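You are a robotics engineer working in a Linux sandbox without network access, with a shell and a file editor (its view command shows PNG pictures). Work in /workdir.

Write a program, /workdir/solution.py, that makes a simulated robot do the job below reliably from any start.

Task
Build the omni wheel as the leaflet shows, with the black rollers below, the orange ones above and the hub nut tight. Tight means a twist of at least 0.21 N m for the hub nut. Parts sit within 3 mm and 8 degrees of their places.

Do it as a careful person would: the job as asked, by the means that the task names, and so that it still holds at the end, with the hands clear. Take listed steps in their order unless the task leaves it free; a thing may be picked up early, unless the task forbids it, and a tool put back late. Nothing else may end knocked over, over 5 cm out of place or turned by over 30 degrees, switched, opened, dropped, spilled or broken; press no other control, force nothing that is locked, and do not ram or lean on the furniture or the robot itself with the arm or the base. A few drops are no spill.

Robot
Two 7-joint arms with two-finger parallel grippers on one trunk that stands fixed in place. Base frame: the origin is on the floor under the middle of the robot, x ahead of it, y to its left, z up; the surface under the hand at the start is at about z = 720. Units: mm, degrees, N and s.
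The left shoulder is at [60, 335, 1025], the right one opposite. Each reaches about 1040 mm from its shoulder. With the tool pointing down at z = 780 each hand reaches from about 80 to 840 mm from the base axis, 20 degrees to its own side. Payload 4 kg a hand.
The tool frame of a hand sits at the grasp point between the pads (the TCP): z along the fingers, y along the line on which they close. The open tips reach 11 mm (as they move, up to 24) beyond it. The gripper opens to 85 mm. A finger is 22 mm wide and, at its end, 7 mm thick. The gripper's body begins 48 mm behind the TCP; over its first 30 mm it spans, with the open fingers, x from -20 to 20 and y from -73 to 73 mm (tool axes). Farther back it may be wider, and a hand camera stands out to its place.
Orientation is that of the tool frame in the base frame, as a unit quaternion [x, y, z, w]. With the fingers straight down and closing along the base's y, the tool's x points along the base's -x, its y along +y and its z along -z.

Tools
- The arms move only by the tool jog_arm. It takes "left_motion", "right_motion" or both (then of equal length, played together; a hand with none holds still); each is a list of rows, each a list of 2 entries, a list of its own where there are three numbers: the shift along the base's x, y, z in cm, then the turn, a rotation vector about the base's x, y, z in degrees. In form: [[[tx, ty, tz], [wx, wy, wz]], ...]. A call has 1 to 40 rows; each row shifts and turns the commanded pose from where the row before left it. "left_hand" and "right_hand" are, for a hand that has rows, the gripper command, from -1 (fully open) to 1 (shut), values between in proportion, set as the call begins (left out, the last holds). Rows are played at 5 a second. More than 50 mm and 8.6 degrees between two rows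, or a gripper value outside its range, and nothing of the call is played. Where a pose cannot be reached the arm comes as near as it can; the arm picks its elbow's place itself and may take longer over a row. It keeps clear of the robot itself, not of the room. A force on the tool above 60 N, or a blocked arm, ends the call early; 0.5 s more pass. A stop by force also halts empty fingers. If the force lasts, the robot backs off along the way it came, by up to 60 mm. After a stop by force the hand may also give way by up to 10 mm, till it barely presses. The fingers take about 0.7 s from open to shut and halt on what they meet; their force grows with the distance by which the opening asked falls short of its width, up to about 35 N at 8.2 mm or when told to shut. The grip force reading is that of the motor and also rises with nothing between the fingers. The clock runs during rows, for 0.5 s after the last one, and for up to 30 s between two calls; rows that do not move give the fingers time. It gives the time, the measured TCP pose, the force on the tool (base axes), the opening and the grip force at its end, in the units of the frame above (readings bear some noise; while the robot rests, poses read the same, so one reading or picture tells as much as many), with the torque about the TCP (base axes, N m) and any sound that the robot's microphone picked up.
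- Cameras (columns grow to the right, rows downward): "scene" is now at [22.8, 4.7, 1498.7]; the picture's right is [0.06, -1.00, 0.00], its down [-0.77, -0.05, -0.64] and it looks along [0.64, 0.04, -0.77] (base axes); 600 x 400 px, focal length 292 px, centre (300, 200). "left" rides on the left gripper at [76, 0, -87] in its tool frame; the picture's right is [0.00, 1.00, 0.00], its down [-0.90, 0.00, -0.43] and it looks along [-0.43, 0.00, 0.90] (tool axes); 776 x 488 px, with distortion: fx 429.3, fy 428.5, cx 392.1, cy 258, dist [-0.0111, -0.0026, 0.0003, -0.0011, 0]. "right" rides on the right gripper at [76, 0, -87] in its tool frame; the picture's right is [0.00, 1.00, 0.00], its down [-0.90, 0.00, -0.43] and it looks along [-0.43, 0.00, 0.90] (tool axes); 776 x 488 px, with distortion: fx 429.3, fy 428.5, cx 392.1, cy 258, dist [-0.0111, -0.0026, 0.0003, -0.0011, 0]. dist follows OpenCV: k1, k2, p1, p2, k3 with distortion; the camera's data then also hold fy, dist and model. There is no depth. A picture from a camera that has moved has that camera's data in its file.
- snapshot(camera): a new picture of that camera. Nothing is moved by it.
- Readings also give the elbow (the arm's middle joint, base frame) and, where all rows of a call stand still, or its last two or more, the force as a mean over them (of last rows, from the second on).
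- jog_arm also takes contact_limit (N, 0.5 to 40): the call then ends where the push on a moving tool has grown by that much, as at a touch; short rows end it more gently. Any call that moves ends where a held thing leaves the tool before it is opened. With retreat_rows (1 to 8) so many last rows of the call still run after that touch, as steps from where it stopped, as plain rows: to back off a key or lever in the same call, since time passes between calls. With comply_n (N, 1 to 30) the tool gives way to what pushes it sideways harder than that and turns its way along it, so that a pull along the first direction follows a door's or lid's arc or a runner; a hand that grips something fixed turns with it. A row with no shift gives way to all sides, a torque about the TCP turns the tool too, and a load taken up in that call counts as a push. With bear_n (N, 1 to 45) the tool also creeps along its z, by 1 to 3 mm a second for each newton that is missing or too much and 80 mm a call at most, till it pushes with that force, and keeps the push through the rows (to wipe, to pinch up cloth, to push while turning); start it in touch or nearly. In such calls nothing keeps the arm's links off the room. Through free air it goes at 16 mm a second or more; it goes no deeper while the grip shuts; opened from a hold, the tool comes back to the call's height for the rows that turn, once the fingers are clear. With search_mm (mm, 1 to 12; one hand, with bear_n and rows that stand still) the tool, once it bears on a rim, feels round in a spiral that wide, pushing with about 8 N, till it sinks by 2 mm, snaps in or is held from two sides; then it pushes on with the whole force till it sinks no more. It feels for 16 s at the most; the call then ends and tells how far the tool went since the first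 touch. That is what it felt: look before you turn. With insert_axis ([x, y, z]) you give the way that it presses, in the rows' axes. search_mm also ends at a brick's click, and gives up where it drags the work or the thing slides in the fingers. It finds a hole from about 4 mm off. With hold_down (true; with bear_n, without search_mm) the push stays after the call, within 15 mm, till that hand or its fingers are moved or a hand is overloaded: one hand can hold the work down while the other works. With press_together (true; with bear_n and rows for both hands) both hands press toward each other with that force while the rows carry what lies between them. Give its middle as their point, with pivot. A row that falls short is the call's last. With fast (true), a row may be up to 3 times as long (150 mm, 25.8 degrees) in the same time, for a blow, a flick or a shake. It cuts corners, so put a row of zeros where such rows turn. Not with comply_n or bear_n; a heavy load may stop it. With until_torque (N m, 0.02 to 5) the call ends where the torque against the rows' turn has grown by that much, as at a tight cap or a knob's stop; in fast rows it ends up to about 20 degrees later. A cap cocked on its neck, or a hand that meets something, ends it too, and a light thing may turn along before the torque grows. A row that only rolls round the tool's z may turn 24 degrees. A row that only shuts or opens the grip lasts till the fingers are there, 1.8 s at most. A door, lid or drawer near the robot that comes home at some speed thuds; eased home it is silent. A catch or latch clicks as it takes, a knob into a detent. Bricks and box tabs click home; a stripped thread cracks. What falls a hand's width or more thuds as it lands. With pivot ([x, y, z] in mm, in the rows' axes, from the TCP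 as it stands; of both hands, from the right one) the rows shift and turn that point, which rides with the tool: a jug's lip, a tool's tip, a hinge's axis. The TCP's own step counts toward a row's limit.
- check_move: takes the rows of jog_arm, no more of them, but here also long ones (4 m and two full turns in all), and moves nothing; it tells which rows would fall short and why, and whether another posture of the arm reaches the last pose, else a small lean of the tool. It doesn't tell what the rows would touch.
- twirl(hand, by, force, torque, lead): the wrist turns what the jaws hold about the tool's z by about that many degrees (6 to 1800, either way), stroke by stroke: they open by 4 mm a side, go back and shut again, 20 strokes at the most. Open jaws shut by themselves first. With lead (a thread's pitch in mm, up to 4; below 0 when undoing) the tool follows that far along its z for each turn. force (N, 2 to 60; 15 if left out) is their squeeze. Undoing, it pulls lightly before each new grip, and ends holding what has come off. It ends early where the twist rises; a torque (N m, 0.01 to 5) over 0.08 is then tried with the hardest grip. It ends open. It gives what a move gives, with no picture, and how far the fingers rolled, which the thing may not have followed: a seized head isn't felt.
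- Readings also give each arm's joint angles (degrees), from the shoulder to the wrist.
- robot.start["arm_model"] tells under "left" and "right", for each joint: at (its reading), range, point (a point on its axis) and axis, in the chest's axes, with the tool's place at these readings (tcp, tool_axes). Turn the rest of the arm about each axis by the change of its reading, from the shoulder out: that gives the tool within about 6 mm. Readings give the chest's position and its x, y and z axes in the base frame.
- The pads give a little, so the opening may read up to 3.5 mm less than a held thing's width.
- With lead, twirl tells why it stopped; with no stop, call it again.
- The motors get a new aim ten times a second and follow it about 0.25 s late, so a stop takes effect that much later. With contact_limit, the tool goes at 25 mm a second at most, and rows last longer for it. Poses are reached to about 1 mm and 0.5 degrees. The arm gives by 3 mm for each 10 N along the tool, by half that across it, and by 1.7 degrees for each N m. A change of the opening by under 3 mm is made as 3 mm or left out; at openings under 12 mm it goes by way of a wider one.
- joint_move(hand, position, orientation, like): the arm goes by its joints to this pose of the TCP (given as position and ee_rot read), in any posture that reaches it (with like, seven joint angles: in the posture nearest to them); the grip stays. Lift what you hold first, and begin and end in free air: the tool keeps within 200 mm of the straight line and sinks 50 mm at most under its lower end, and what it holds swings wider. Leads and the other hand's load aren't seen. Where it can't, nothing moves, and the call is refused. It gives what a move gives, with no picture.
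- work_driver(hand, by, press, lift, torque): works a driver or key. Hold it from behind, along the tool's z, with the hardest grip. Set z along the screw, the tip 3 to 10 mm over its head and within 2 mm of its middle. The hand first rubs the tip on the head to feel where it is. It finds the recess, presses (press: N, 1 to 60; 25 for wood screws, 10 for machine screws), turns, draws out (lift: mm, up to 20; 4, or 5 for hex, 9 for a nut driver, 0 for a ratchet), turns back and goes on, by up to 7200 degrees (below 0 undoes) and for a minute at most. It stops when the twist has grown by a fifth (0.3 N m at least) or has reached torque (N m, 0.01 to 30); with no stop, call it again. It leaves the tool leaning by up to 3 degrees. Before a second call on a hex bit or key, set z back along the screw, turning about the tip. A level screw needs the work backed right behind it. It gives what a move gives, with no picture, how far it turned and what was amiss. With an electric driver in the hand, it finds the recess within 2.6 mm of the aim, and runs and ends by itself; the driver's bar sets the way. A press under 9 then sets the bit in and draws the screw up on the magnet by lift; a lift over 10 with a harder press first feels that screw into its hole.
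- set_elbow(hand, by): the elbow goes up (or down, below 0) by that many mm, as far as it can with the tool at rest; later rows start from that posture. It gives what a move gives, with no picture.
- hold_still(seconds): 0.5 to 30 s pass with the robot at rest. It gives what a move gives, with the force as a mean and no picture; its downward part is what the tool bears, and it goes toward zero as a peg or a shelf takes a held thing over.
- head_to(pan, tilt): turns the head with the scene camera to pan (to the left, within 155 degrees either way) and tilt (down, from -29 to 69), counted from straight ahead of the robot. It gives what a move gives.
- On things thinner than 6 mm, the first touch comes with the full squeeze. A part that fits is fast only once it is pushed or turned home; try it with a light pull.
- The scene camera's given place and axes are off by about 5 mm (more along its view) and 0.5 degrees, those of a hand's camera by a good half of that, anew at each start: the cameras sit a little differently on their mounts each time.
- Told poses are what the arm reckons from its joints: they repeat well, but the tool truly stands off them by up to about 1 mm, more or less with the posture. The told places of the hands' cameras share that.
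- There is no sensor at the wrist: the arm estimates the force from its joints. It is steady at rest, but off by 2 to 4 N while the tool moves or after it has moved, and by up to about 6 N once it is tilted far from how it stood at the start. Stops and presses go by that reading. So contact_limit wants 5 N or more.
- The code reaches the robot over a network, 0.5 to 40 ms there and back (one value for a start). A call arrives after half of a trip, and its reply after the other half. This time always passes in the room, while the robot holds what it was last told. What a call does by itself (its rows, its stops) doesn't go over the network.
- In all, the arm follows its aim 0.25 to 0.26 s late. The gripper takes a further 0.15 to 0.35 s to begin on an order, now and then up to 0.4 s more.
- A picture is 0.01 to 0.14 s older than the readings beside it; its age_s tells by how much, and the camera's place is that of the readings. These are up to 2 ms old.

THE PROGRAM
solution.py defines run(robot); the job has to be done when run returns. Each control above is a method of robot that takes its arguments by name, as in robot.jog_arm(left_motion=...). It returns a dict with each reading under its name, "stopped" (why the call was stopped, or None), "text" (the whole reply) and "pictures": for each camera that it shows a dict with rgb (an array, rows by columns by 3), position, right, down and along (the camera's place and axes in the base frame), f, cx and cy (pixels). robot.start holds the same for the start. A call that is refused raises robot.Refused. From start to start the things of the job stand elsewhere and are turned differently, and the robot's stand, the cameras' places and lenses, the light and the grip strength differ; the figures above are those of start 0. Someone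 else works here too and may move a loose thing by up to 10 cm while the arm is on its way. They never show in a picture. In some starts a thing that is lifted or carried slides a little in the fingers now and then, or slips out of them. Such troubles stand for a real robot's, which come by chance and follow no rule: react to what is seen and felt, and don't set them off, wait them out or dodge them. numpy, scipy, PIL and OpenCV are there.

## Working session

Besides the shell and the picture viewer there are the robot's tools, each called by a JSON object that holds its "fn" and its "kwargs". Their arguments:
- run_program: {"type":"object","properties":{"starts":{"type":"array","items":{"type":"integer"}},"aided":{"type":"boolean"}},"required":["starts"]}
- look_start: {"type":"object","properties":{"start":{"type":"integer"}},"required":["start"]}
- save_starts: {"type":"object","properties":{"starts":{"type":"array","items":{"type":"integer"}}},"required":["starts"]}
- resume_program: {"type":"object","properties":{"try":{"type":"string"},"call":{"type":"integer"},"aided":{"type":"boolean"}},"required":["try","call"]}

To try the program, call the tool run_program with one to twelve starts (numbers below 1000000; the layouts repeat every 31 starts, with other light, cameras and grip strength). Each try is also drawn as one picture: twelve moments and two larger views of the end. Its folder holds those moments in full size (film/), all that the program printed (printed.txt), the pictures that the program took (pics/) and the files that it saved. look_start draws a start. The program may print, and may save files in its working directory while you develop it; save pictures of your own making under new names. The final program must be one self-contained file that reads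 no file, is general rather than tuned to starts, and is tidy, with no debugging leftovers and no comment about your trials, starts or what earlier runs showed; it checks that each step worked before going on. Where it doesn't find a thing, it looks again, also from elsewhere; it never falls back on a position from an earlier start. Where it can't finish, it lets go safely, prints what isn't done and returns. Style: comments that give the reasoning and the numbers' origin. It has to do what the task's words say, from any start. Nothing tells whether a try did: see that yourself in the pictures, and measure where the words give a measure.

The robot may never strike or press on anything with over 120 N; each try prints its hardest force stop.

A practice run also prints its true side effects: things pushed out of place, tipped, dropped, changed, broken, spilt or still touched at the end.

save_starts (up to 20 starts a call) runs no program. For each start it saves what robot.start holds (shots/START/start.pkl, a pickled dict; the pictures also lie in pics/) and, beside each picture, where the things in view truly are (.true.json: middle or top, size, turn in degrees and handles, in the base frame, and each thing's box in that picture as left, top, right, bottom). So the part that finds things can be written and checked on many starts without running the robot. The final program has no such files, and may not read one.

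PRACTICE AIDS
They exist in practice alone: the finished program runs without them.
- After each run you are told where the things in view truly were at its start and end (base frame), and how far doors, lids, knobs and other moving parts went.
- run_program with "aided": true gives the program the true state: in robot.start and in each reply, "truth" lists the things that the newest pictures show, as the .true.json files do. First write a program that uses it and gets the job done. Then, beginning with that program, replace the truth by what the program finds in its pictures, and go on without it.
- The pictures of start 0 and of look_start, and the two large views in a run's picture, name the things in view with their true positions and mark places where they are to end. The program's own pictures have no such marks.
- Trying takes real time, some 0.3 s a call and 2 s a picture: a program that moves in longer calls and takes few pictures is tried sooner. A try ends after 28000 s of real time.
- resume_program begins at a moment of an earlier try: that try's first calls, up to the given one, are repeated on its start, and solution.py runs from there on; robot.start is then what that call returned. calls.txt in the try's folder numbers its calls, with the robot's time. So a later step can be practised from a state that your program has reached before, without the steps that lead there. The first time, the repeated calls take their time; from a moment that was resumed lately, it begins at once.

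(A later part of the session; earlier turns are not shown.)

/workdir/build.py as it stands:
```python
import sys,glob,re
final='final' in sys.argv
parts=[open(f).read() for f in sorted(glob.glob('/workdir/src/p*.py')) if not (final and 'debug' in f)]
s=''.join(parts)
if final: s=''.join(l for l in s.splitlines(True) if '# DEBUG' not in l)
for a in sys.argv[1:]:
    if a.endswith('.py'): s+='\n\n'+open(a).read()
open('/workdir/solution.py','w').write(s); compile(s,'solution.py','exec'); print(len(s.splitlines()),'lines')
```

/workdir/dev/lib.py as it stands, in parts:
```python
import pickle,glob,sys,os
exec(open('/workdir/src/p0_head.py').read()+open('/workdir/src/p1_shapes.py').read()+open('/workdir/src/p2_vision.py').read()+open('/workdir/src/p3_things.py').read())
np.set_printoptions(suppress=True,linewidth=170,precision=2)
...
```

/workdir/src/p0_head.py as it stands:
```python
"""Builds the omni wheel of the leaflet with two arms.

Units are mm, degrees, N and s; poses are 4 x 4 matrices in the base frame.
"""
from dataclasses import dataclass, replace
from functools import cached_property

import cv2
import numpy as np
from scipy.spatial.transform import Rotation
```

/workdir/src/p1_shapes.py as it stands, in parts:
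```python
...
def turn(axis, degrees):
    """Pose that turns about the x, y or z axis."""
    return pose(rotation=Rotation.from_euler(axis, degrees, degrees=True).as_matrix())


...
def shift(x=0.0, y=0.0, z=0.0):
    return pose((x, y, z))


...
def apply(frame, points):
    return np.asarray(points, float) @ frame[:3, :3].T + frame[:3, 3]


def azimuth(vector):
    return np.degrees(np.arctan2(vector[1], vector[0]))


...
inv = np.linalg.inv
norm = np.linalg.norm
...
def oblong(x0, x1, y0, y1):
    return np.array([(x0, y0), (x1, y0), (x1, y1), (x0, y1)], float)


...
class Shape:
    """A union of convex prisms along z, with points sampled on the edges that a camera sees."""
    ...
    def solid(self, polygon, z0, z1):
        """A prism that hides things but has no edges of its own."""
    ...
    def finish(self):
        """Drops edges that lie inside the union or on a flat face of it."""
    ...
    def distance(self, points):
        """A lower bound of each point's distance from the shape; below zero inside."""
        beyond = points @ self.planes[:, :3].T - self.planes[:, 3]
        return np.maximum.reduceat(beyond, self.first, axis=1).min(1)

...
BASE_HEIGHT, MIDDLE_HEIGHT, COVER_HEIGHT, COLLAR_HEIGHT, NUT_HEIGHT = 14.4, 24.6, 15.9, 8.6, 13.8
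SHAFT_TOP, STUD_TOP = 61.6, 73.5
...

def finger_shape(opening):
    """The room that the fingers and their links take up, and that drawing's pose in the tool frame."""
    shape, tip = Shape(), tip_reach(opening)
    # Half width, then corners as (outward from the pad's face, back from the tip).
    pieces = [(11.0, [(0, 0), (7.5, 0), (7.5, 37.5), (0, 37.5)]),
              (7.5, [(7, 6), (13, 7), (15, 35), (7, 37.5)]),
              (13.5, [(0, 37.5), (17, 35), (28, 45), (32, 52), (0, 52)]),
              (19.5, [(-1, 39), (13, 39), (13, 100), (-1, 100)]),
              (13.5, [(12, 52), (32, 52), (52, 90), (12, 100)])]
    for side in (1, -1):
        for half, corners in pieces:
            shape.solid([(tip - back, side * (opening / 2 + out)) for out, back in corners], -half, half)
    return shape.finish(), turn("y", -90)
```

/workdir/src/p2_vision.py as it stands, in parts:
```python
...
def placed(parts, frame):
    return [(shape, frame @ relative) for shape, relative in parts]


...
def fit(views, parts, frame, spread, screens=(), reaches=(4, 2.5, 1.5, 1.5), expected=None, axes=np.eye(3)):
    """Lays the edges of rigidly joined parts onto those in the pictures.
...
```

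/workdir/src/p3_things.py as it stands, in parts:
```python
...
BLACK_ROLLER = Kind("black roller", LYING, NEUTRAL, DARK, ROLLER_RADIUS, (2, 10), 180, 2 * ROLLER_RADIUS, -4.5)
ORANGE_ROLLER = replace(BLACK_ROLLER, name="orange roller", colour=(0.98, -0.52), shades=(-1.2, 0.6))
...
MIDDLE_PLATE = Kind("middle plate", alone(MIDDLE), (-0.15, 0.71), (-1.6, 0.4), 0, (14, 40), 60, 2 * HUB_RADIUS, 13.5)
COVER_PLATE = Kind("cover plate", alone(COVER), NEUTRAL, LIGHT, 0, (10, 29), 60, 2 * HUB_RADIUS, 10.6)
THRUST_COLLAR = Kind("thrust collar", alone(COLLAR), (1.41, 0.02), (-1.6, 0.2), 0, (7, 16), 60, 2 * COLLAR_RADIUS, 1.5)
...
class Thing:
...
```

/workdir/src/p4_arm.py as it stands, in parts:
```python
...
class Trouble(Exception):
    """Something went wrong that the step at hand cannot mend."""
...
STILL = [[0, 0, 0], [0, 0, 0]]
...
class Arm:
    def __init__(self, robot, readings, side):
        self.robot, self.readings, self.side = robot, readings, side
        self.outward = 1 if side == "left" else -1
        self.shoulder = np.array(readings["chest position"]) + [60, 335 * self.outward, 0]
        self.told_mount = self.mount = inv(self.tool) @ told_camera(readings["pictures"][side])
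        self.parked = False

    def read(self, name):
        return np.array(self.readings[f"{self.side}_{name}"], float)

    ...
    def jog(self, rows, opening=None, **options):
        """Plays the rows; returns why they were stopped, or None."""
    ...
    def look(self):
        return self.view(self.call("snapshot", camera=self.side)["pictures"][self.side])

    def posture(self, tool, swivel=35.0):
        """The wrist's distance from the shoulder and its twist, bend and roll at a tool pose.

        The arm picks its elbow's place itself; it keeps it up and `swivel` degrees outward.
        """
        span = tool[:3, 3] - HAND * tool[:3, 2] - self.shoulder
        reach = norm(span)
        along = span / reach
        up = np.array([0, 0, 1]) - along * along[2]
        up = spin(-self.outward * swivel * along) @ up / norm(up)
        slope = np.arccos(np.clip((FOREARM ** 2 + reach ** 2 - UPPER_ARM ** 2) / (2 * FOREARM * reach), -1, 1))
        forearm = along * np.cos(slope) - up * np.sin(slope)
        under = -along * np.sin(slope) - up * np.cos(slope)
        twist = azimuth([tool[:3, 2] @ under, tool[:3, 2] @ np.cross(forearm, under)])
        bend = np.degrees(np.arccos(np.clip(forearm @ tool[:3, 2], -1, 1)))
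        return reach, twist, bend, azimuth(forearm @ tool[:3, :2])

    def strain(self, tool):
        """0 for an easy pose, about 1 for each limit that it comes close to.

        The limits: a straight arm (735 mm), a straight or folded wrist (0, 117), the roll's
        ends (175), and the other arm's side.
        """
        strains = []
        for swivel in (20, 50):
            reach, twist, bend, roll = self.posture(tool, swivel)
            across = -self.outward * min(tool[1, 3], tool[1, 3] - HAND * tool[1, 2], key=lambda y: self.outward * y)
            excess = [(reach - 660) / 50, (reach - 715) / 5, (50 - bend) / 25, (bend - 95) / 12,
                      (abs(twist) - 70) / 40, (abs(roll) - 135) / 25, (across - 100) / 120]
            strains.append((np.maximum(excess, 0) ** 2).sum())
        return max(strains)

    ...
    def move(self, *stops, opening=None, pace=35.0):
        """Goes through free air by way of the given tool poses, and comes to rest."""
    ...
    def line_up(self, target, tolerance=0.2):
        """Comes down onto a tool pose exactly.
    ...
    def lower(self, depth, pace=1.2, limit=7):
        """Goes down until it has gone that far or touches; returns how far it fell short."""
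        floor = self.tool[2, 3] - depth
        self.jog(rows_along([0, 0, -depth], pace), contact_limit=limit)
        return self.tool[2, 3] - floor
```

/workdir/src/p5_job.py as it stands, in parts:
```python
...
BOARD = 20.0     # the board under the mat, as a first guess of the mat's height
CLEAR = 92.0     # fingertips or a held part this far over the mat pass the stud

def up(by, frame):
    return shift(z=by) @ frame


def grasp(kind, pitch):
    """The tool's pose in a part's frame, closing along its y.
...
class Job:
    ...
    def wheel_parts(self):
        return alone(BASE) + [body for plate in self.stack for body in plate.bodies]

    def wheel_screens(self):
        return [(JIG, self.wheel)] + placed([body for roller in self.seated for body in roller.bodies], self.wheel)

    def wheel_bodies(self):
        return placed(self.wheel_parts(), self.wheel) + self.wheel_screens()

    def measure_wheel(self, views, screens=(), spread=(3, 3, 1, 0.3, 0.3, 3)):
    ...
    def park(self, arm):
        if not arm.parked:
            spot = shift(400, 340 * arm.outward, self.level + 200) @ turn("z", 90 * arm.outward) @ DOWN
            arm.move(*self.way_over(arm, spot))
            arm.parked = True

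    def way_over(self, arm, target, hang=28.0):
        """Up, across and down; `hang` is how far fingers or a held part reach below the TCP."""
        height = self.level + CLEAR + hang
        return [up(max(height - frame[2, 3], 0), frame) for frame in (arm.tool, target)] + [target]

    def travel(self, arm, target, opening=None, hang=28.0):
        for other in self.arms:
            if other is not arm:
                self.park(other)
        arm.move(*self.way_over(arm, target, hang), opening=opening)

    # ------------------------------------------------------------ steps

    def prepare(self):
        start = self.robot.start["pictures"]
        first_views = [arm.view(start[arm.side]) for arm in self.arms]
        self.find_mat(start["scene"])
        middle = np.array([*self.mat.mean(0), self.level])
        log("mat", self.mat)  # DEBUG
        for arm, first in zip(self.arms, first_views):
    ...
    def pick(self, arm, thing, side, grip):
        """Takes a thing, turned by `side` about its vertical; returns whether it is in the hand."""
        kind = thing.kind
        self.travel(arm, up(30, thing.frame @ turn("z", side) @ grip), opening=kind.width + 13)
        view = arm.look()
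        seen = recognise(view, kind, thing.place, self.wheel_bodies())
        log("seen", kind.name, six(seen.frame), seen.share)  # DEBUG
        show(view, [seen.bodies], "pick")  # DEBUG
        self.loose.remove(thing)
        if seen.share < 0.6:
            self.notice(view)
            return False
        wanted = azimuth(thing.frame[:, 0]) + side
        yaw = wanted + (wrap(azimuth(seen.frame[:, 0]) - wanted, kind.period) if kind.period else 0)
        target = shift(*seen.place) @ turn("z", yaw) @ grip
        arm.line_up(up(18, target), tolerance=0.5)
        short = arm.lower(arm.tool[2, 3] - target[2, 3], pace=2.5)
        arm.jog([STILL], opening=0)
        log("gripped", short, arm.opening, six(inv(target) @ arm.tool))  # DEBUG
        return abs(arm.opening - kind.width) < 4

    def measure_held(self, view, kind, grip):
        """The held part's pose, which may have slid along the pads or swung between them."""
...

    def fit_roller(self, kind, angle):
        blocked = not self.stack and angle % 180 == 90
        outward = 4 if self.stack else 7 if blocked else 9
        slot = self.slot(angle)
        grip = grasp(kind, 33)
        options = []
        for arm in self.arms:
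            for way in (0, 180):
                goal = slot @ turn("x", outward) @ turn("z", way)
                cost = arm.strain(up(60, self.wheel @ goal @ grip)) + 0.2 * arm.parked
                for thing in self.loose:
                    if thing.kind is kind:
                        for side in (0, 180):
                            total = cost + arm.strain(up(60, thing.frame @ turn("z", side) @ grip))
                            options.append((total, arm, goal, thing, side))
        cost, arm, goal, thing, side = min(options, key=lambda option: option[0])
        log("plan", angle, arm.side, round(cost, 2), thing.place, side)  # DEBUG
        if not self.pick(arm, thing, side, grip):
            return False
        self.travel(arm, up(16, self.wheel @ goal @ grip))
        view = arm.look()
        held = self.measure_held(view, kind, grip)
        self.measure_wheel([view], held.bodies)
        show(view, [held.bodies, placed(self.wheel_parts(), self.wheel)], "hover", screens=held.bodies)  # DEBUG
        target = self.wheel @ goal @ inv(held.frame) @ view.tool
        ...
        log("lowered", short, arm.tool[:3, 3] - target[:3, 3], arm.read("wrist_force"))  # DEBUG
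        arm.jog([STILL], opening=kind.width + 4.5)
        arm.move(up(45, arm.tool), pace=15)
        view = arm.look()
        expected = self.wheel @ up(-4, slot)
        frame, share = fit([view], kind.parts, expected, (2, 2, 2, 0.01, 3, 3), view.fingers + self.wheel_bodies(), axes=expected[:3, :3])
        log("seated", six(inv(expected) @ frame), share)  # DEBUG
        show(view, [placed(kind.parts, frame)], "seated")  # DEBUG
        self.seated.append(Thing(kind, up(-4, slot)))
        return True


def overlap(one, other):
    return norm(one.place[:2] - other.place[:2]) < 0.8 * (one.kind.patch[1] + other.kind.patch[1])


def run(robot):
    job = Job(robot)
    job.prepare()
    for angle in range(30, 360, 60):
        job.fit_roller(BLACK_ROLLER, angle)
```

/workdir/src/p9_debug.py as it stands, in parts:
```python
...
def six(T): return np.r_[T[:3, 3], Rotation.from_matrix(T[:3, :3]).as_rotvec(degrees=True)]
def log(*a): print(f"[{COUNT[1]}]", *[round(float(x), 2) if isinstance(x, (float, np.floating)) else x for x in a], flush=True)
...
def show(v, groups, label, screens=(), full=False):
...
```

```bash
cd /workdir/runs/008_start0 && head -50 printed.txt | cut -c1-150; cut -c1-260 trace.txt | sed -e 's/M \[[^]]*\]//' | awk 'NR<=26 || NR>=84'; cat > ../../dev/m.py <<'E'
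import sys,cv2,numpy as np,glob
# usage: m.py out cols scale files...
out,cols,sc=sys.argv[1],int(sys.argv[2]),float(sys.argv[3]); fs=sys.argv[4:]; box=None
if fs[0].count(',')==3: box=[int(a) for a in fs.pop(0).split(',')]
ims=[]
for f in fs:
    im=cv2.imread(f)
    if box: im=im[box[1]:box[3],box[0]:box[2]]
    im=cv2.resize(im,None,fx=sc,fy=sc,interpolation=cv2.INTER_AREA); cv2.putText(im,f.split('/')[-1][:-4],(4,im.shape[0]-6),0,.5,(0,255,255),1); ims.append(im)
h,w=max(i.shape[0] for i in ims),max(i.shape[1] for i in ims)
ims=[np.pad(i,((0,h-i.shape[0]),(0,w-i.shape[1]),(0,0))) for i in ims]
while len(ims)%cols: ims.append(ims[0]*0)
cv2.imwrite(out,np.vstack([np.hstack(ims[i:i+cols]) for i in range(0,len(ims),cols)]))
E
python3 ../../dev/m.py ../../pics/m.png 3 0.4 v001* v002*.jpg v003*.jpg v004*.jpg v005*.jpg v006*.jpg 2>/dev/null || python3 ../../dev/m.py ../../pics/m.png 3 0.4 v00[1-6]*.jpg
```

```text
[0] mat [[ 515.76  296.22]
 [ 521.22 -312.35]
 [ 836.38 -309.52]
 [ 830.91  299.05]]
[3] mount [-1.74 -1.14  2.  ] 0.96
[6] mount [-1.25 -0.84  1.02] 0.98
[8] wheel [641.6   -9.96 739.66   0.13   0.11   0.04] 0.85
[8] orange roller [ 636.79 -255.21  749.95    0.      0.     -0.15] 0.99
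[8] orange roller [ 636.78 -195.21  750.     -0.      0.01   -0.1 ] 0.99
[8] thrust collar [761.81  37.9  739.6   -0.     0.01   0.7 ] 0.98
[8] hub nut [761.93 -58.13 739.73  -0.    -0.01   0.  ] 0.97
[8] orange roller [ 564.82 -195.22  749.8     0.      0.      0.12] 0.94
[8] orange roller [ 636.73 -135.18  749.91    0.      0.01    0.04] 0.93
[8] orange roller [ 564.9  -135.1   749.86    0.     -0.01   -0.24] 0.88
[8] orange roller [ 564.73 -255.28  749.8     0.      0.01   -0.18] 0.86
[8] middle plate [746.83 170.05 739.18   0.02  -0.07  -0.01] 0.85
[8] cover plate [ 747.29 -190.51  739.04   -0.01   -0.02    0.09] 0.83
[8] black roller [636.43 234.67 749.74  -0.    -0.    -0.27] 0.97
[8] black roller [636.21 174.69 749.74  -0.     0.01  -0.08] 0.96
[8] black roller [636.07 114.47 749.8    0.     0.    -0.15] 0.94
[8] black roller [564.14 174.92 749.77  -0.    -0.    -0.2 ] 0.92
[8] black roller [564.29 234.94 749.65  -0.    -0.    -0.2 ] 0.92
[8] black roller [563.92 114.71 749.59  -0.    -0.01   0.05] 0.91
[8] plan 30 left 1.11 [636.07 114.47 749.8 ] 180
[11] seen black roller [636.58 114.18 749.94   0.    -0.04  -0.4 ] 0.67
[18] gripped -0.16 18.7 [ 0.82 -0.09  0.37 -0.06 -0.12  0.18]
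[20] held [ 0.52 -0.15  0.32 -0.    0.64  0.02] 0.6
[20] wheel [642.25 -10.08 740.4   -0.01  -0.07  -0.1 ] 0.77
[23] lined up [0.12 0.22 0.2 ] [-0.    0.02 -0.24]
[24] lowered -0.24 [ 0.1   0.22 -1.24] [1.9 0.9 0.6]
[27] seated [-0.15 -0.27  3.81 -0.    0.73  1.48] 0.66
[27] plan 90 right 0.76 [563.92 114.71 749.59] 180
[30] seen black roller [564.69 114.84 750.15   0.     0.01  -0.01] 0.63
[35] gripped -0.37 18.7 [ 0.44  0.05  0.37 -0.36  0.1   0.01]
[37] held [ 0.57  0.35 -0.17 -0.    0.64  0.06] 0.73
[37] wheel [641.54  -9.77 740.05   0.08   0.03  -0.04] 0.73
[43] lined up [ 0.15 -0.31  0.28] [ 0.11 -0.03 -0.  ]
[44] lowered 0.2 [0.41 0.17 0.5 ] [ 0.1 -1.4  2. ]
[47] seated [-0.22  0.16  1.71 -0.    0.28  2.97] 0.71
[47] plan 150 left 1.17 [636.21 174.69 749.74] 180
[50] seen black roller [636.79 174.29 750.51   0.    -0.04   0.05] 0.8
[54] gripped 0.27 18.7 [-0.04 -0.81 -0.35 -0.04 -0.01 -0.32]
[56] held [-0.54 -0.15 -0.29 -0.    0.99  0.5 ] 0.78
[56] wheel [642.43  -9.9  740.8   -0.03  -0.06  -0.07] 0.78
[61] lined up [-0.27 -0.12  0.03] [-0.03  0.16 -0.05]
[62] lowered 0.75 [ 0.57 -0.14 -0.25] [-0.8 -0.3  1.5]
[65] seated [ 0.36 -0.39  3.24 -0.   -0.58 -0.34] 0.75
[65] plan 210 right 0.81 [564.14 174.92 749.77] 180
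[68] seen black roller [564.72 174.67 750.04   0.    -0.01  -0.07] 0.68
[71] gripped -0.45 18.5 [-0.07 -0.22  0.38 -0.07  0.1  -0.09]
1 r jog_arm 17 {} t 4.0 [ 400.  -340.7  939.9] F [-0.7  0.   1.4]  o 85.3 J [-35  16 -41 114  13  55  78] model [407 -33  63  54] E [ 150 -401 1430] 
2 l jog_arm 35 {'left_hand': -1.0} t 11.6 [ 610.1   83.9 1009.7] F [ 1.7  2.7 -0.5]  o 85.3 J [ 43  34  14  72  16  64 -68] model [600  57  81  93] E [ 236  173 1373] 
3 l snapshot  {'camera': 'left'} t None [ 610.1   83.9 1009.7] F [ 1.7  2.7 -0.5]  o 85.3 J [ 43  34  14  72  16  64 -68] model [600  57  81  93] E [ 236  173 1373] 
4 l jog_arm 24 {} t 19.4 [398.7 339.9 939.5] F [ 2.8  1.  -0.3]  o 85.3 J [-12  12 -12 114   3  53  88] model [405  33  63 -54] E [ 146  355 1436] 
5 r jog_arm 24 {'right_hand': -1.0} t 24.7 [ 610.5  -99.4 1010.1] F [ 0.6 -1.3  2.6]  o 85.3 J [ 29  33  -8  74  30  66 -77] model [592 -57  80 -93] E [ 261 -223 1379] 
6 r snapshot  {'camera': 'right'} t None [ 610.5  -99.4 1010.1] F [ 0.6 -1.3  2.6]  o 85.3 J [ 29  33  -8  74  30  66 -77] model [592 -57  80 -93] E [ 261 -223 1379] 
7 r jog_arm 11 {'right_hand': -1.0} t 29.9 [592.5  18.2 871.3] F [ 0.2 -1.3  1.6]  o 85.3 J [ 42  49  -5  71  33  59 -92] model [ 606  -63   75 -107] E [ 297 -122 1304] 
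8 r snapshot  {'camera': 'right'} t None [592.5  18.2 871.3] F [ 0.2 -1.3  1.6]  o 85.3 J [ 42  49  -5  71  33  59 -92] model [ 606  -63   75 -107] E [ 297 -122 1304] 
9 r jog_arm 24 {} t 35.6 [ 400.7 -340.7  940. ] F [-1.6 -0.5  1.5]  o 85.3 J [-45  20 -55 113  20  56  70] model [408 -33  63  54] E [ 155 -435 1421] 
10 l jog_arm 22 {'left_hand': 0.23529411764705888} t 41.3 [630.7 115.3 799.2] F [1.2 1.7 0.6]  o 32.8 J [ 43  46  23 105  -2   3 -29] model [460  98  46 106] E [ 285  129 1318] 
11 l snapshot  {'camera': 'left'} t None [630.7 115.3 799.2] F [1.2 1.7 0.6]  o 32.8 J [ 43  46  23 105  -2   3 -29] model [460  98  46 106] E [ 285  129 1318] 
12 l jog_arm 8 {} t 43.7 [631.3 113.4 787.2] F [1.1 2.2 0. ]  o 32.8 J [ 43  47  23 105  -2   1 -29] model [461 100  46 108] E [ 291  124 1310] 
13 l jog_arm 5 {} t 45.3 [630.9 114.6 788.7] F [ 0.6  2.1 -0.3]  o 32.8 J [ 43  47  23 106  -2   0 -29] model [458 101  46 108] E [ 290  124 1311] 
14 l jog_arm 5 {} t 46.8 [630.5 113.7 787.3] F [1.3 2.9 0. ]  o 32.8 J [ 43  47  23 106  -2   0 -29] model [457 102  46 109] E [ 290  123 1310] 
15 l jog_arm 5 {} t 48.3 [630.7 114.4 787.7] F [ 1.4  2.8 -0.1]  o 32.8 J [ 42  47  22 105  -2   1 -29] model [459 101  45 108] E [ 292  127 1311] 
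16 l jog_arm 5 {} t 49.9 [631.4 114.2 788.1] F [ 0.3  1.9 -0.2]  o 32.8 J [ 42  47  22 105  -2   1 -28] model [460 100  46 107] E [ 292  127 1311] 
17 l jog_arm 8 {'contact_limit': 7} t 52.0 [631.8 114.1 769.6] F [ 0.5  2.  -0.1]  o 32.8 J [ 42  49  22 105  -2  -1 -29] model [460 103  45 110] E [ 301  120 1299] 
18 l jog_arm 1 {'left_hand': 0.9929411764705882} t 53.1 [631.8 114.3 769.9] F [0.2 2.3 0.5]  o 18.7 J [ 42  49  22 105  -2  -1 -29] model [459 104  46 110] E [ 301  120 1299] 
19 l jog_arm 22 {} t 58.1 [675.6  16.3 789.3] F [0.5 1.5 0.4]  o 18.7 J [ -4  63 -37  75   5  30  42] model [585  10  30 -38] E [ 432  361 1219] 
20 l snapshot  {'camera': 'left'} t None [675.6  16.3 789.3] F [0.5 1.5 0.4]  o 18.7 J [ -4  63 -37  75   5  30  42] model [585  10  30 -38] E [ 432  361 1219] 
21 l jog_arm 5 {} t 60.0 [677.2  15.8 784. ] F [-1.5  2.1 -0.3]  o 18.7 J [ -3  64 -37  73   6  32  43] model [593  10  33 -39] E [ 435  356 1214] 
22 l jog_arm 5 {} t 61.5 [676.6  15.6 784.7] F [-1.7  2.3 -0.9]  o 18.7 J [ -3  64 -37  74   6  32  43] model [590  11  32 -38] E [ 434  356 1216] 
23 l jog_arm 5 {} t 63.0 [677.   15.6 783.9] F [-0.1  1.5 -0.8]  o 18.7 J [ -3  64 -37  73   6  32  42] model [591  11  32 -38] E [ 435  355 1215] 
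24 l jog_arm 9 {'contact_limit': 7} t 65.3 [677.1  15.8 772.9] F [1.9 0.9 0.6]  o 18.7 J [ -3  65 -36  73   6  31  43] model [591  11  31 -38] E [ 438  355 1208] 
25 l jog_arm 1 {'left_hand': 0.43529411764705883} t 66.5 [677.   15.8 772.9] F [1.9 0.8 0.8]  o 23.9 J [ -3  65 -36  73   6  31  43] model [591  11  31 -38] E [ 438  355 1208] 
26 l jog_arm 6 {} t 68.2 [677.3  16.3 818.7] F [ 1.2  1.2 -0.8]  o 23.9 J [ -3  60 -37  73   5  35  41] model [594  11  36 -36] E [ 423  356 1235] 
84 r jog_arm 17 {} t 184.5 [ 400.2 -340.2  939.8] F [-0.1  0.3  1. ]  o 23.9 J [-35  17 -41 113  13  55  78] model [409 -32  63  54] E [ 151 -402 1429] 
85 l jog_arm 22 {'left_hand': 0.23529411764705888} t 189.8 [630.8 235.7 800.1] F [ 1.2  2.1 -0.2]  o 32.0 J [ 29  42  23 114  46 -10 -63] model [415 108  40 105] E [ 313  196 1333] 
86 l snapshot  {'camera': 'left'} t None [630.8 235.7 800.1] F [ 1.2  2.1 -0.2]  o 32.0 J [ 29  42  23 114  46 -10 -63] model [415 108  40 105] E [ 313  196 1333] 
87 l jog_arm 8 {} t 192.2 [631.1 234.  788. ] F [0.2 1.8 0.6]  o 32.0 J [ 31  45  25 114  43 -11 -64] model [416 110  41 108] E [ 318  181 1322] 
88 l jog_arm 5 {} t 193.8 [631.4 234.9 788. ] F [ 0.8  2.2 -0.9]  o 32.0 J [ 30  44  24 113  44 -10 -64] model [417 109  41 107] E [ 319  187 1324] 
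89 l jog_arm 8 {'contact_limit': 7} t 195.9 [631.6 235.3 770.9] F [1.2 1.8 0.3]  o 32.0 J [ 32  47  26 114  42 -13 -63] model [417 113  41 110] E [ 328  173 1308] 
90 l jog_arm 1 {'left_hand': 0.9929411764705882} t 197.2 [631.6 235.2 770.8] F [0.9 1.7 0.3]  o 18.7 J [ 32  47  26 114  42 -13 -63] model [417 113  41 110] E [ 328  173 1308] 
91 l jog_arm 17 {} t 201.1 [635.7 -52.2 789.2] F [0.8 2.6 0.2]  o 18.7 J [ 48  56   6  77  43  35 -77] model [585  83  61  94] E [ 296   72 1259] 
92 l snapshot  {'camera': 'left'} t None [635.7 -52.2 789.2] F [0.8 2.6 0.2]  o 18.7 J [ 48  56   6  77  43  35 -77] model [585  83  61  94] E [ 296   72 1259] 
93 l jog_arm 5 {} t 203.0 [636.3 -53.7 785.7] F [ 1.5  2.3 -0.2]  o 18.7 J [ 47  57   4  76  42  36 -76] model [589  81  60  92] E [ 302   75 1256] 
94 l jog_arm 5 {} t 204.5 [635.4 -53.2 784.5] F [0.9 1.2 0.9]  o 18.7 J [ 48  57   4  76  42  36 -76] model [588  82  60  92] E [ 301   74 1256] 
95 l jog_arm 5 {} t 206.1 [636.3 -53.4 785.4] F [1.  2.7 0.5]  o 18.7 J [ 47  56   4  76  42  36 -76] model [587  82  60  92] E [ 302   76 1257] 
96 l jog_arm 5 {} t 207.6 [636.1 -52.7 785. ] F [0.4 1.7 1.4]  o 18.7 J [ 48  57   5  76  42  36 -75] model [588  82  60  92] E [ 301   74 1256] 
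97 l jog_arm 5 {} t 209.1 [636.  -54.1 785.1] F [ 0.9  1.6 -0.2]  o 18.7 J [ 48  57   5  75  42  36 -75] model [589  81  60  92] E [ 301   74 1256] 
98 l jog_arm 5 {} t 210.7 [636.1 -53.2 785. ] F [0.9 2.4 0.7]  o 18.7 J [ 48  57   5  76  42  36 -75] model [588  81  60  92] E [ 301   74 1256] 
99 l jog_arm 9 {'contact_limit': 7} t 213.0 [636.6 -52.6 775.4] F [0.9 1.8 0.5]  o 18.7 J [ 48  58   5  76  42  35 -76] model [588  82  60  93] E [ 303   70 1250] 
100 l jog_arm 1 {'left_hand': 0.43529411764705883} t 214.1 [636.5 -52.6 775.6] F [1.2 1.8 0.1]  o 23.9 J [ 48  58   5  76  42  35 -76] model [588  82  60  93] E [ 302   70 1250] 
101 l jog_arm 6 {} t 215.8 [635.9 -52.8 819.9] F [ 1.6  1.6 -1. ]  o 23.9 J [ 47  53   3  75  40  39 -72] model [590  79  62  89] E [ 295   87 1275] 
102 l snapshot  {'camera': 'left'} t None [635.9 -52.8 819.9] F [ 1.6  1.6 -1. ]  o 23.9 J [ 47  53   3  75  40  39 -72] model [590  79  62  89] E [ 295   87 1275] 
103 l jog_arm 22 {} t 220.9 [400.8 340.6 939.4] F [-0.4  0.5 -1.1]  o 23.9 J [-38  18 -45 113  15  55  75] model [409  32  63 -54] E [ 153  412 1427] 
104 r jog_arm 24 {'right_hand': 0.23529411764705888} t 225.6 [551.3 210.9 862.2] F [-0.4 -1.5  1.7]  o 32.8 J [ 64  56  12  59  21  50 -66] model [648 -70  69 -86] E [ 221  -18 1257] 
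```

View /workdir/pics/m.png

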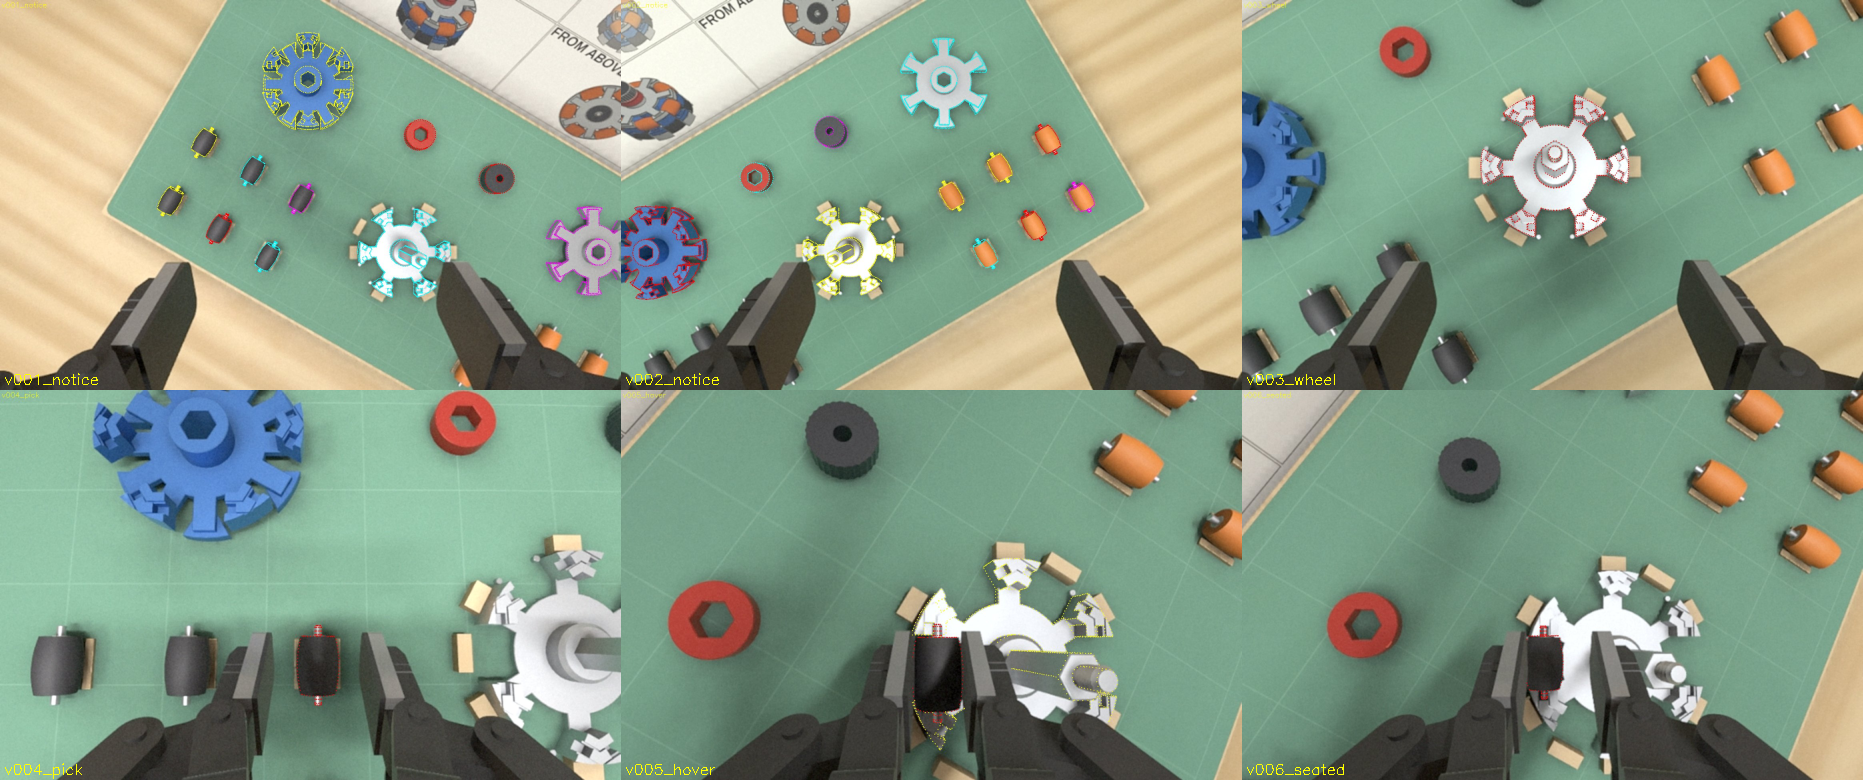

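```bash
cd /workdir && python3 - <<'E'
s=open('src/p1_shapes.py').read()
s+='''

def palm_shape():
    """The gripper's body and the camera, in the tool frame."""
    shape = Shape()
    shape.solid(oblong(-20, 20, -60, 60), -78, -48)
    shape.solid(oblong(-45, 45, -55, 55), -200, -78)
    shape.solid(oblong(20, 105, -25, 25), -130, -74)
    return shape.finish()


PALM = palm_shape()
'''
open('src/p1_shapes.py','w').write(s)
s=open('src/p0_head.py').read().replace('from scipy.spatial','from scipy.optimize import linear_sum_assignment\nfrom scipy.spatial')
open('src/p0_head.py','w').write(s)
s=open('src/p4_arm.py').read()
s=s.replace("for swivel in (20, 50):","for swivel in (0, 35):").replace("(50 - bend) / 25","(40 - bend) / 35").replace("(abs(twist) - 70) / 40","(abs(twist) - 70) / 70").replace("(abs(roll) - 135) / 25","(abs(roll) - 140) / 25")
s=s.replace("def posture(self, tool, swivel=35.0)","def posture(self, tool, swivel=15.0)").replace("(across - 100) / 120","(across - 100) / 150")
s=s.replace("        self.parked = False\n\n    def read","        self.parked = False\n        self.hang = 28.0  # how far the fingers, or what they hold, reach below the TCP\n\n    def read")
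open('src/p4_arm.py','w').write(s)

s=open('src/p5_job.py').read()
s=s.replace("shift(400, 340 * arm.outward","shift(330, 500 * arm.outward")
old=s[s.index('    def way_over('):s.index('    # ------------------------------------------------------------ steps')]
s=s.replace(old,'''    def way_over(self, arm, target):
        """Up, across and down."""
        height = self.level + CLEAR + arm.hang
        return [up(max(height - frame[2, 3], 0), frame) for frame in (arm.tool, target)] + [target]

    def travel(self, arm, target, opening=None):
        for other in self.arms:
            if other is not arm:
                self.park(other)
        arm.move(*self.way_over(arm, target), opening=opening)

    def crowding(self, tool, opening, but):
        """0 where the hand has room at a grasp, 1 where it comes within 2 mm of something."""
        bodies = self.wheel_bodies() + [body for thing in self.loose if thing is not but for body in thing.bodies]
        points = apply(inv(tool), np.vstack([apply(frame, shape.points[::3]) for shape, frame in bodies]))
        points = points[norm(points, axis=1) < 170]
        if not len(points):
            return 0.0
        fingers, drawn = finger_shape(opening)
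        room = min(fingers.distance(apply(inv(drawn), points)).min(), PALM.distance(points).min() / 3)
        return max(2 - room / 2, 0) ** 2

''')
s=s.replace("opening=kind.width + 13)","opening=kind.width + SPARE)")
s=s.replace('CLEAR = 92.0 ','SPARE = 9.0      # the fingers come down this much wider than a part\nCLEAR = 92.0 ')
s=s.replace('''        return abs(arm.opening - kind.width) < 4
''','''        arm.hang = max(28.0, grip[2, 3] + kind.rest)
        return abs(arm.opening - kind.width) < 4
''')
old=s[s.index('    def fit_roller('):s.index('        log("plan", angle')]
s=s.replace(old,'''    def pick_cost(self, arm, thing, side, grip):
        tool = thing.frame @ turn("z", side) @ grip
        return arm.strain(up(60, tool)) + self.crowding(tool, thing.kind.width + SPARE, thing)

    def blocked(self, angle):
        return not self.stack and angle % 180 == 90

    def plan_roller(self, kind, angles, grip):
        """Matches the rollers to the empty slots so that all can be reached; returns the next move."""
        rollers = [thing for thing in self.loose if thing.kind is kind]
        picks = {(arm, thing): min((self.pick_cost(arm, thing, side, grip), side) for side in (0, 180))
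                 for arm in self.arms for thing in rollers}
        moves = {}
        for angle in angles:
            outward = 4 if self.stack else 7 if self.blocked(angle) else 9
            for arm in self.arms:
                for way in (0, 180):
                    goal = self.slot(angle) @ turn("x", outward) @ turn("z", way)
                    cost = arm.strain(up(60, self.wheel @ goal @ grip)) + 0.2 * arm.parked
                    for thing in rollers:
                        total, side = cost + picks[arm, thing][0], picks[arm, thing][1]
                        if (angle, thing) not in moves or total < moves[angle, thing][0]:
                            moves[angle, thing] = total, arm, thing, side, angle, goal
        rows, columns = linear_sum_assignment([[moves[angle, thing][0] for thing in rollers] for angle in angles])
        chosen = [moves[angles[i], rollers[j]] for i, j in zip(rows, columns)]
        return min(chosen, key=lambda move: (move[1].parked, move[0]))

    def fit_roller(self, kind, angles):
        grip = grasp(kind, 33)
        cost, arm, thing, side, angle, goal = self.plan_roller(kind, angles, grip)
        slot, blocked = self.slot(angle), self.blocked(angle)
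''')
s=s.replace('''        self.seated.append(Thing(kind, up(-4, slot)))
        return True
''','''        self.seated.append(Thing(kind, up(-4, slot)))
        angles.remove(angle)
        return True

    def seat_height(self):
        heights = {MIDDLE_PLATE: MIDDLE_HEIGHT, COVER_PLATE: COVER_HEIGHT, THRUST_COLLAR: COLLAR_HEIGHT}
        return BASE_HEIGHT + sum(heights[plate.kind] for plate in self.stack)

    def plan_plate(self, thing, pitches, sides):
        options = []
        for arm in self.arms:
            for pitch in pitches:
                grip = grasp(thing.kind, pitch)
                for first in sides:
                    turns = range(first, 360, 60)
                    pick, side = min((self.pick_cost(arm, thing, side, grip), side) for side in turns)
                    place, yaw = min((arm.strain(up(80, self.wheel @ turn("z", yaw) @ grip)), yaw) for yaw in turns)
                    options.append((pick + place + 0.1 * pitches.index(pitch), arm, grip, side, yaw, pitch))
        return min(options, key=lambda option: option[0])

    def aim(self, arm, kind, grip, goal):
        view = arm.look()
        held = self.measure_held(view, kind, grip)
        wheel = self.measure_wheel([view], held.bodies)
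        show(view, [held.bodies, placed(self.wheel_parts(), wheel)], "hover", screens=held.bodies + self.wheel_screens())  # DEBUG
        shaft = apply(wheel, [0, 0, SHAFT_TOP]) - apply(self.wheel, [0, 0, SHAFT_TOP])
        return shift(*shaft) @ self.wheel @ goal @ inv(held.frame) @ view.tool

    def fit_plate(self, kind):
        thing = next(thing for thing in self.loose if thing.kind is kind)
        pitches = (25, 33, 15) if kind is THRUST_COLLAR else (-8, -14, -20, 0)
        cost, arm, grip, side, yaw, pitch = self.plan_plate(thing, pitches, (30,) if kind is MIDDLE_PLATE else (0, 20, 40))
        log("plan", kind.name, arm.side, round(cost, 2), thing.place, side, yaw, pitch)  # DEBUG
        if not self.pick(arm, thing, side, grip):
            return False
        goal = shift(z=SHAFT_TOP) @ turn("z", yaw)
        self.travel(arm, up(STUD_TOP - SHAFT_TOP + 8, self.wheel @ goal @ grip))
        target = self.aim(arm, kind, grip, goal)
        arm.line_up(up(3, target), tolerance=0.5)
        target = self.aim(arm, kind, grip, goal)
        arm.line_up(up(2, target), tolerance=0.12)
        log("lined up", six(arm.tool @ inv(up(2, target)))[3:], arm.tool[:3, 3] - up(2, target)[:3, 3])  # DEBUG
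        short = arm.lower(7, pace=0.7)
        log("entered", short, arm.tool[:3, 3] - target[:3, 3], arm.read("wrist_force"))  # DEBUG
        if short > 2:
            raise Trouble("not entered")
        seat = self.seat_height()
        short = arm.lower(arm.tool[2, 3] - target[2, 3] + SHAFT_TOP - seat, pace=2)
        log("lowered", short, arm.tool[:3, 3] - target[:3, 3], arm.read("wrist_force"))  # DEBUG
        if short > 2:
            raise Trouble("not down")
        arm.jog([STILL], opening=kind.width + 6)
        arm.hang = 28.0
        arm.move(up(STUD_TOP - seat, arm.tool), pace=15)
        view = arm.look()
        expected = self.wheel @ shift(z=seat)
        frame, share = fit([view], kind.parts, expected, (1, 1, 2, 1, 1, 3), view.fingers + self.wheel_bodies())
        log("seated", six(inv(expected) @ frame), share)  # DEBUG
        show(view, [placed(kind.parts, frame)], "seated")  # DEBUG
        self.stack.append(Thing(kind, shift(z=seat) @ turn("z", azimuth((inv(self.wheel) @ frame)[:, 0]))))
        return True
''')
old=s[s.index('def run(robot)'):]
s=s.replace(old,'''def run(robot):
    job = Job(robot)
    job.prepare()
    for kind, first, plate in ((BLACK_ROLLER, 30, MIDDLE_PLATE), (ORANGE_ROLLER, 0, COVER_PLATE)):
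        angles = list(range(first, 360, 60))
        while angles:
            job.fit_roller(kind, angles)
        while not job.fit_plate(plate):
            pass
    job.fit_plate(THRUST_COLLAR)
''')
open('src/p5_job.py','w').write(s)
s=open('src/p1_shapes.py').read()
s=s.replace("def finger_shape(opening):","@lru_cache\ndef finger_shape(opening):")
open('src/p1_shapes.py','w').write(s)
s=open('src/p0_head.py').read().replace('import cached_property','import cached_property, lru_cache')
open('src/p0_head.py','w').write(s)
E
python3 build.py
```

```text
1109 lines
```

{"fn": "run_program", "kwargs": {"starts": [0]}}

```text
start 0: the program crashed; ended at 217 s after 111 calls; force stops 0; side effects: none; picture: runs/009_start0/film.png
truly, at the start (base frame, mm): black roller middle [565.0, 115.0, 750.0], turned -90.0 degrees; black roller middle [565.0, 175.0, 750.0], turned -90.0 degrees; black roller middle [565.0, 235.0, 750.0], turned -90.0 degrees; black roller middle [637.0, 115.0, 750.0], turned -90.0 degrees; black roller middle [637.0, 175.0, 750.0], turned -90.0 degrees; black roller middle [637.0, 235.0, 750.0], turned -90.0 degrees; orange roller middle [565.0, -135.0, 750.0], turned -90.0 degrees; orange roller middle [565.0, -195.0, 750.0], turned -90.0 degrees; orange roller middle [565.0, -255.0, 750.0], turned -90.0 degrees; orange roller middle [637.0, -135.0, 750.0], turned -90.0 degrees; orange roller middle [637.0, -195.0, 750.0], turned -90.0 degrees; orange roller middle [637.0, -255.0, 750.0], turned -90.0 degrees; middle plate middle [747.0, 170.0, 752.0], turned -90.0 degrees; cover plate middle [747.0, -190.0, 748.0], turned -90.0 degrees; thrust collar middle [762.0, 38.0, 744.0], turned -90.0 degrees; hub nut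 middle [762.0, -58.0, 747.0], turned -90.0 degrees
truly, at the end (base frame, mm): black roller middle [677.0, -30.0, 751.0], turned -30.0 degrees; black roller middle [642.0, 30.0, 751.0], turned -90.0 degrees; black roller middle [642.0, -50.0, 751.0], turned -90.0 degrees; black roller middle [607.0, -29.0, 757.0], turned 32.0 degrees; black roller middle [616.0, 105.0, 749.0], turned -153.0 degrees; black roller middle [676.0, 10.0, 751.0], turned -150.0 degrees; orange roller middle [565.0, -135.0, 750.0], turned -90.0 degrees; orange roller middle [565.0, -195.0, 750.0], turned -90.0 degrees; orange roller middle [565.0, -255.0, 750.0], turned -90.0 degrees; orange roller middle [637.0, -135.0, 750.0], turned -90.0 degrees; orange roller middle [637.0, -195.0, 750.0], turned -90.0 degrees; orange roller middle [637.0, -255.0, 750.0], turned -90.0 degrees; middle plate middle [747.0, 170.0, 752.0], turned -90.0 degrees; cover plate middle [747.0, -190.0, 748.0], turned -90.0 degrees; thrust collar middle [762.0, 38.0, 744.0], turned -90.0 degrees; hub nut middle [762.0, -58.0, 747.0], turned -90.0 degrees
0.75
[47] plan 90 right 0.27 [565.1  173.62 749.65] 180
[49] seen black roller [564.6  174.87 750.24   0.    -0.02   1.  ] 0.71
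[52] gripped 0.24 17.9 [ 0.02  0.16 -0.28  0.04  0.25  0.06]
[54] held [-0.18 -0.13 -0.25  0.    0.76 -0.26] 0.76
[54] wheel [641.59  -9.95 740.11   0.06   0.03  -0.03] 0.72
[60] lined up [-0.01  0.45 -0.38] [ 0.06 -0.06  0.58]
[61] lowered -0.22 [0.26 0.74 0.08] [ 0.4 -1.   2.4]
[64] seated [-0.74 -0.16  2.81  0.    1.55  2.53] 0.66
[64] plan 270 right 1.4 [564.28 235.01 749.62] 180
[66] seen black roller [564.57 234.84 750.31   0.     0.01  -1.01] 0.77
[74] gripped 0.18 18.7 [ 0.34 -0.17  0.01  0.   -0.23  0.19]
[76] held [ 0.18 -0.06 -0.38 -0.    0.48 -0.08] 0.7
[76] wheel [641.46  -9.8  739.74  -0.28   0.11   0.03] 0.74
[82] lined up [ 0.15  0.2  -0.04] [-0.56  0.23  0.37]
[83] lowered 0.07 [-0.16 -0.27  0.37] [ 0.  -1.3  4.7]
[86] seated [ 0.6  -0.56  3.62 -0.   -1.22 -1.73] 0.65
[86] plan 30 left 0.81 [636.17 233.09 749.68] 180
[89] seen black roller [636.89 234.4  750.4   -0.    -0.03   1.09] 0.7
[93] gripped -0.82 18.5 [ 0.13  0.2  -0.25 -0.38 -0.01 -0.22]
[95] held [-0.17 -0.19  0.15  0.    0.23  0.06] 0.68
[95] wheel [641.93  -9.82 740.22   0.19  -0.08  -0.21] 0.75
[101] lined up [ 0.12 -0.2  -0.21] [-0.11  0.21 -0.  ]
[102] lowered 1.6 [0.19 0.11 0.6 ] [-0.6  0.2  3.3]
[105] seated [ 0.26 -0.02  2.77  0.02 -2.02  1.79] 0.57
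[105] plan 150 left 0.67 [636.8  174.22 749.66] 180
[107] seen black roller [636.79 174.47 750.16   0.    -0.03  -1.85] 0.71
[110] gripped -0.38 18.5 [-0.19 -0.55  0.21  0.08  0.13 -0.03]
Traceback (most recent call last):
  File "solution.py", line 1077, in run
    job.fit_roller(kind, angles)
    ~~~~~~~~~~~~~~^^^^^^^^^^^^^^
  File "solution.py", line 987, in fit_roller
    self.travel(arm, up(16, self.wheel @ goal @ grip))
    ~~~~~~~~~~~^^^^^^^^^^^^^^^^^^^^^^^^^^^^^^^^^^^^^^^
  File "solution.py", line 879, in travel
    arm.move(*self.way_over(arm, target), opening=opening)
    ~~~~~~~~^^^^^^^^^^^^^^^^^^^^^^^^^^^^^^^^^^^^^^^^^^^^^^
  File "solution.py", line 739, in move
    raise Trouble(f"the {self.side} arm was stopped: {stopped}")
<run_path>.Trouble: the left arm was stopped: stopped in row 16 (left hand): the held thing left the tool; the commanded pose is now the measured one
```

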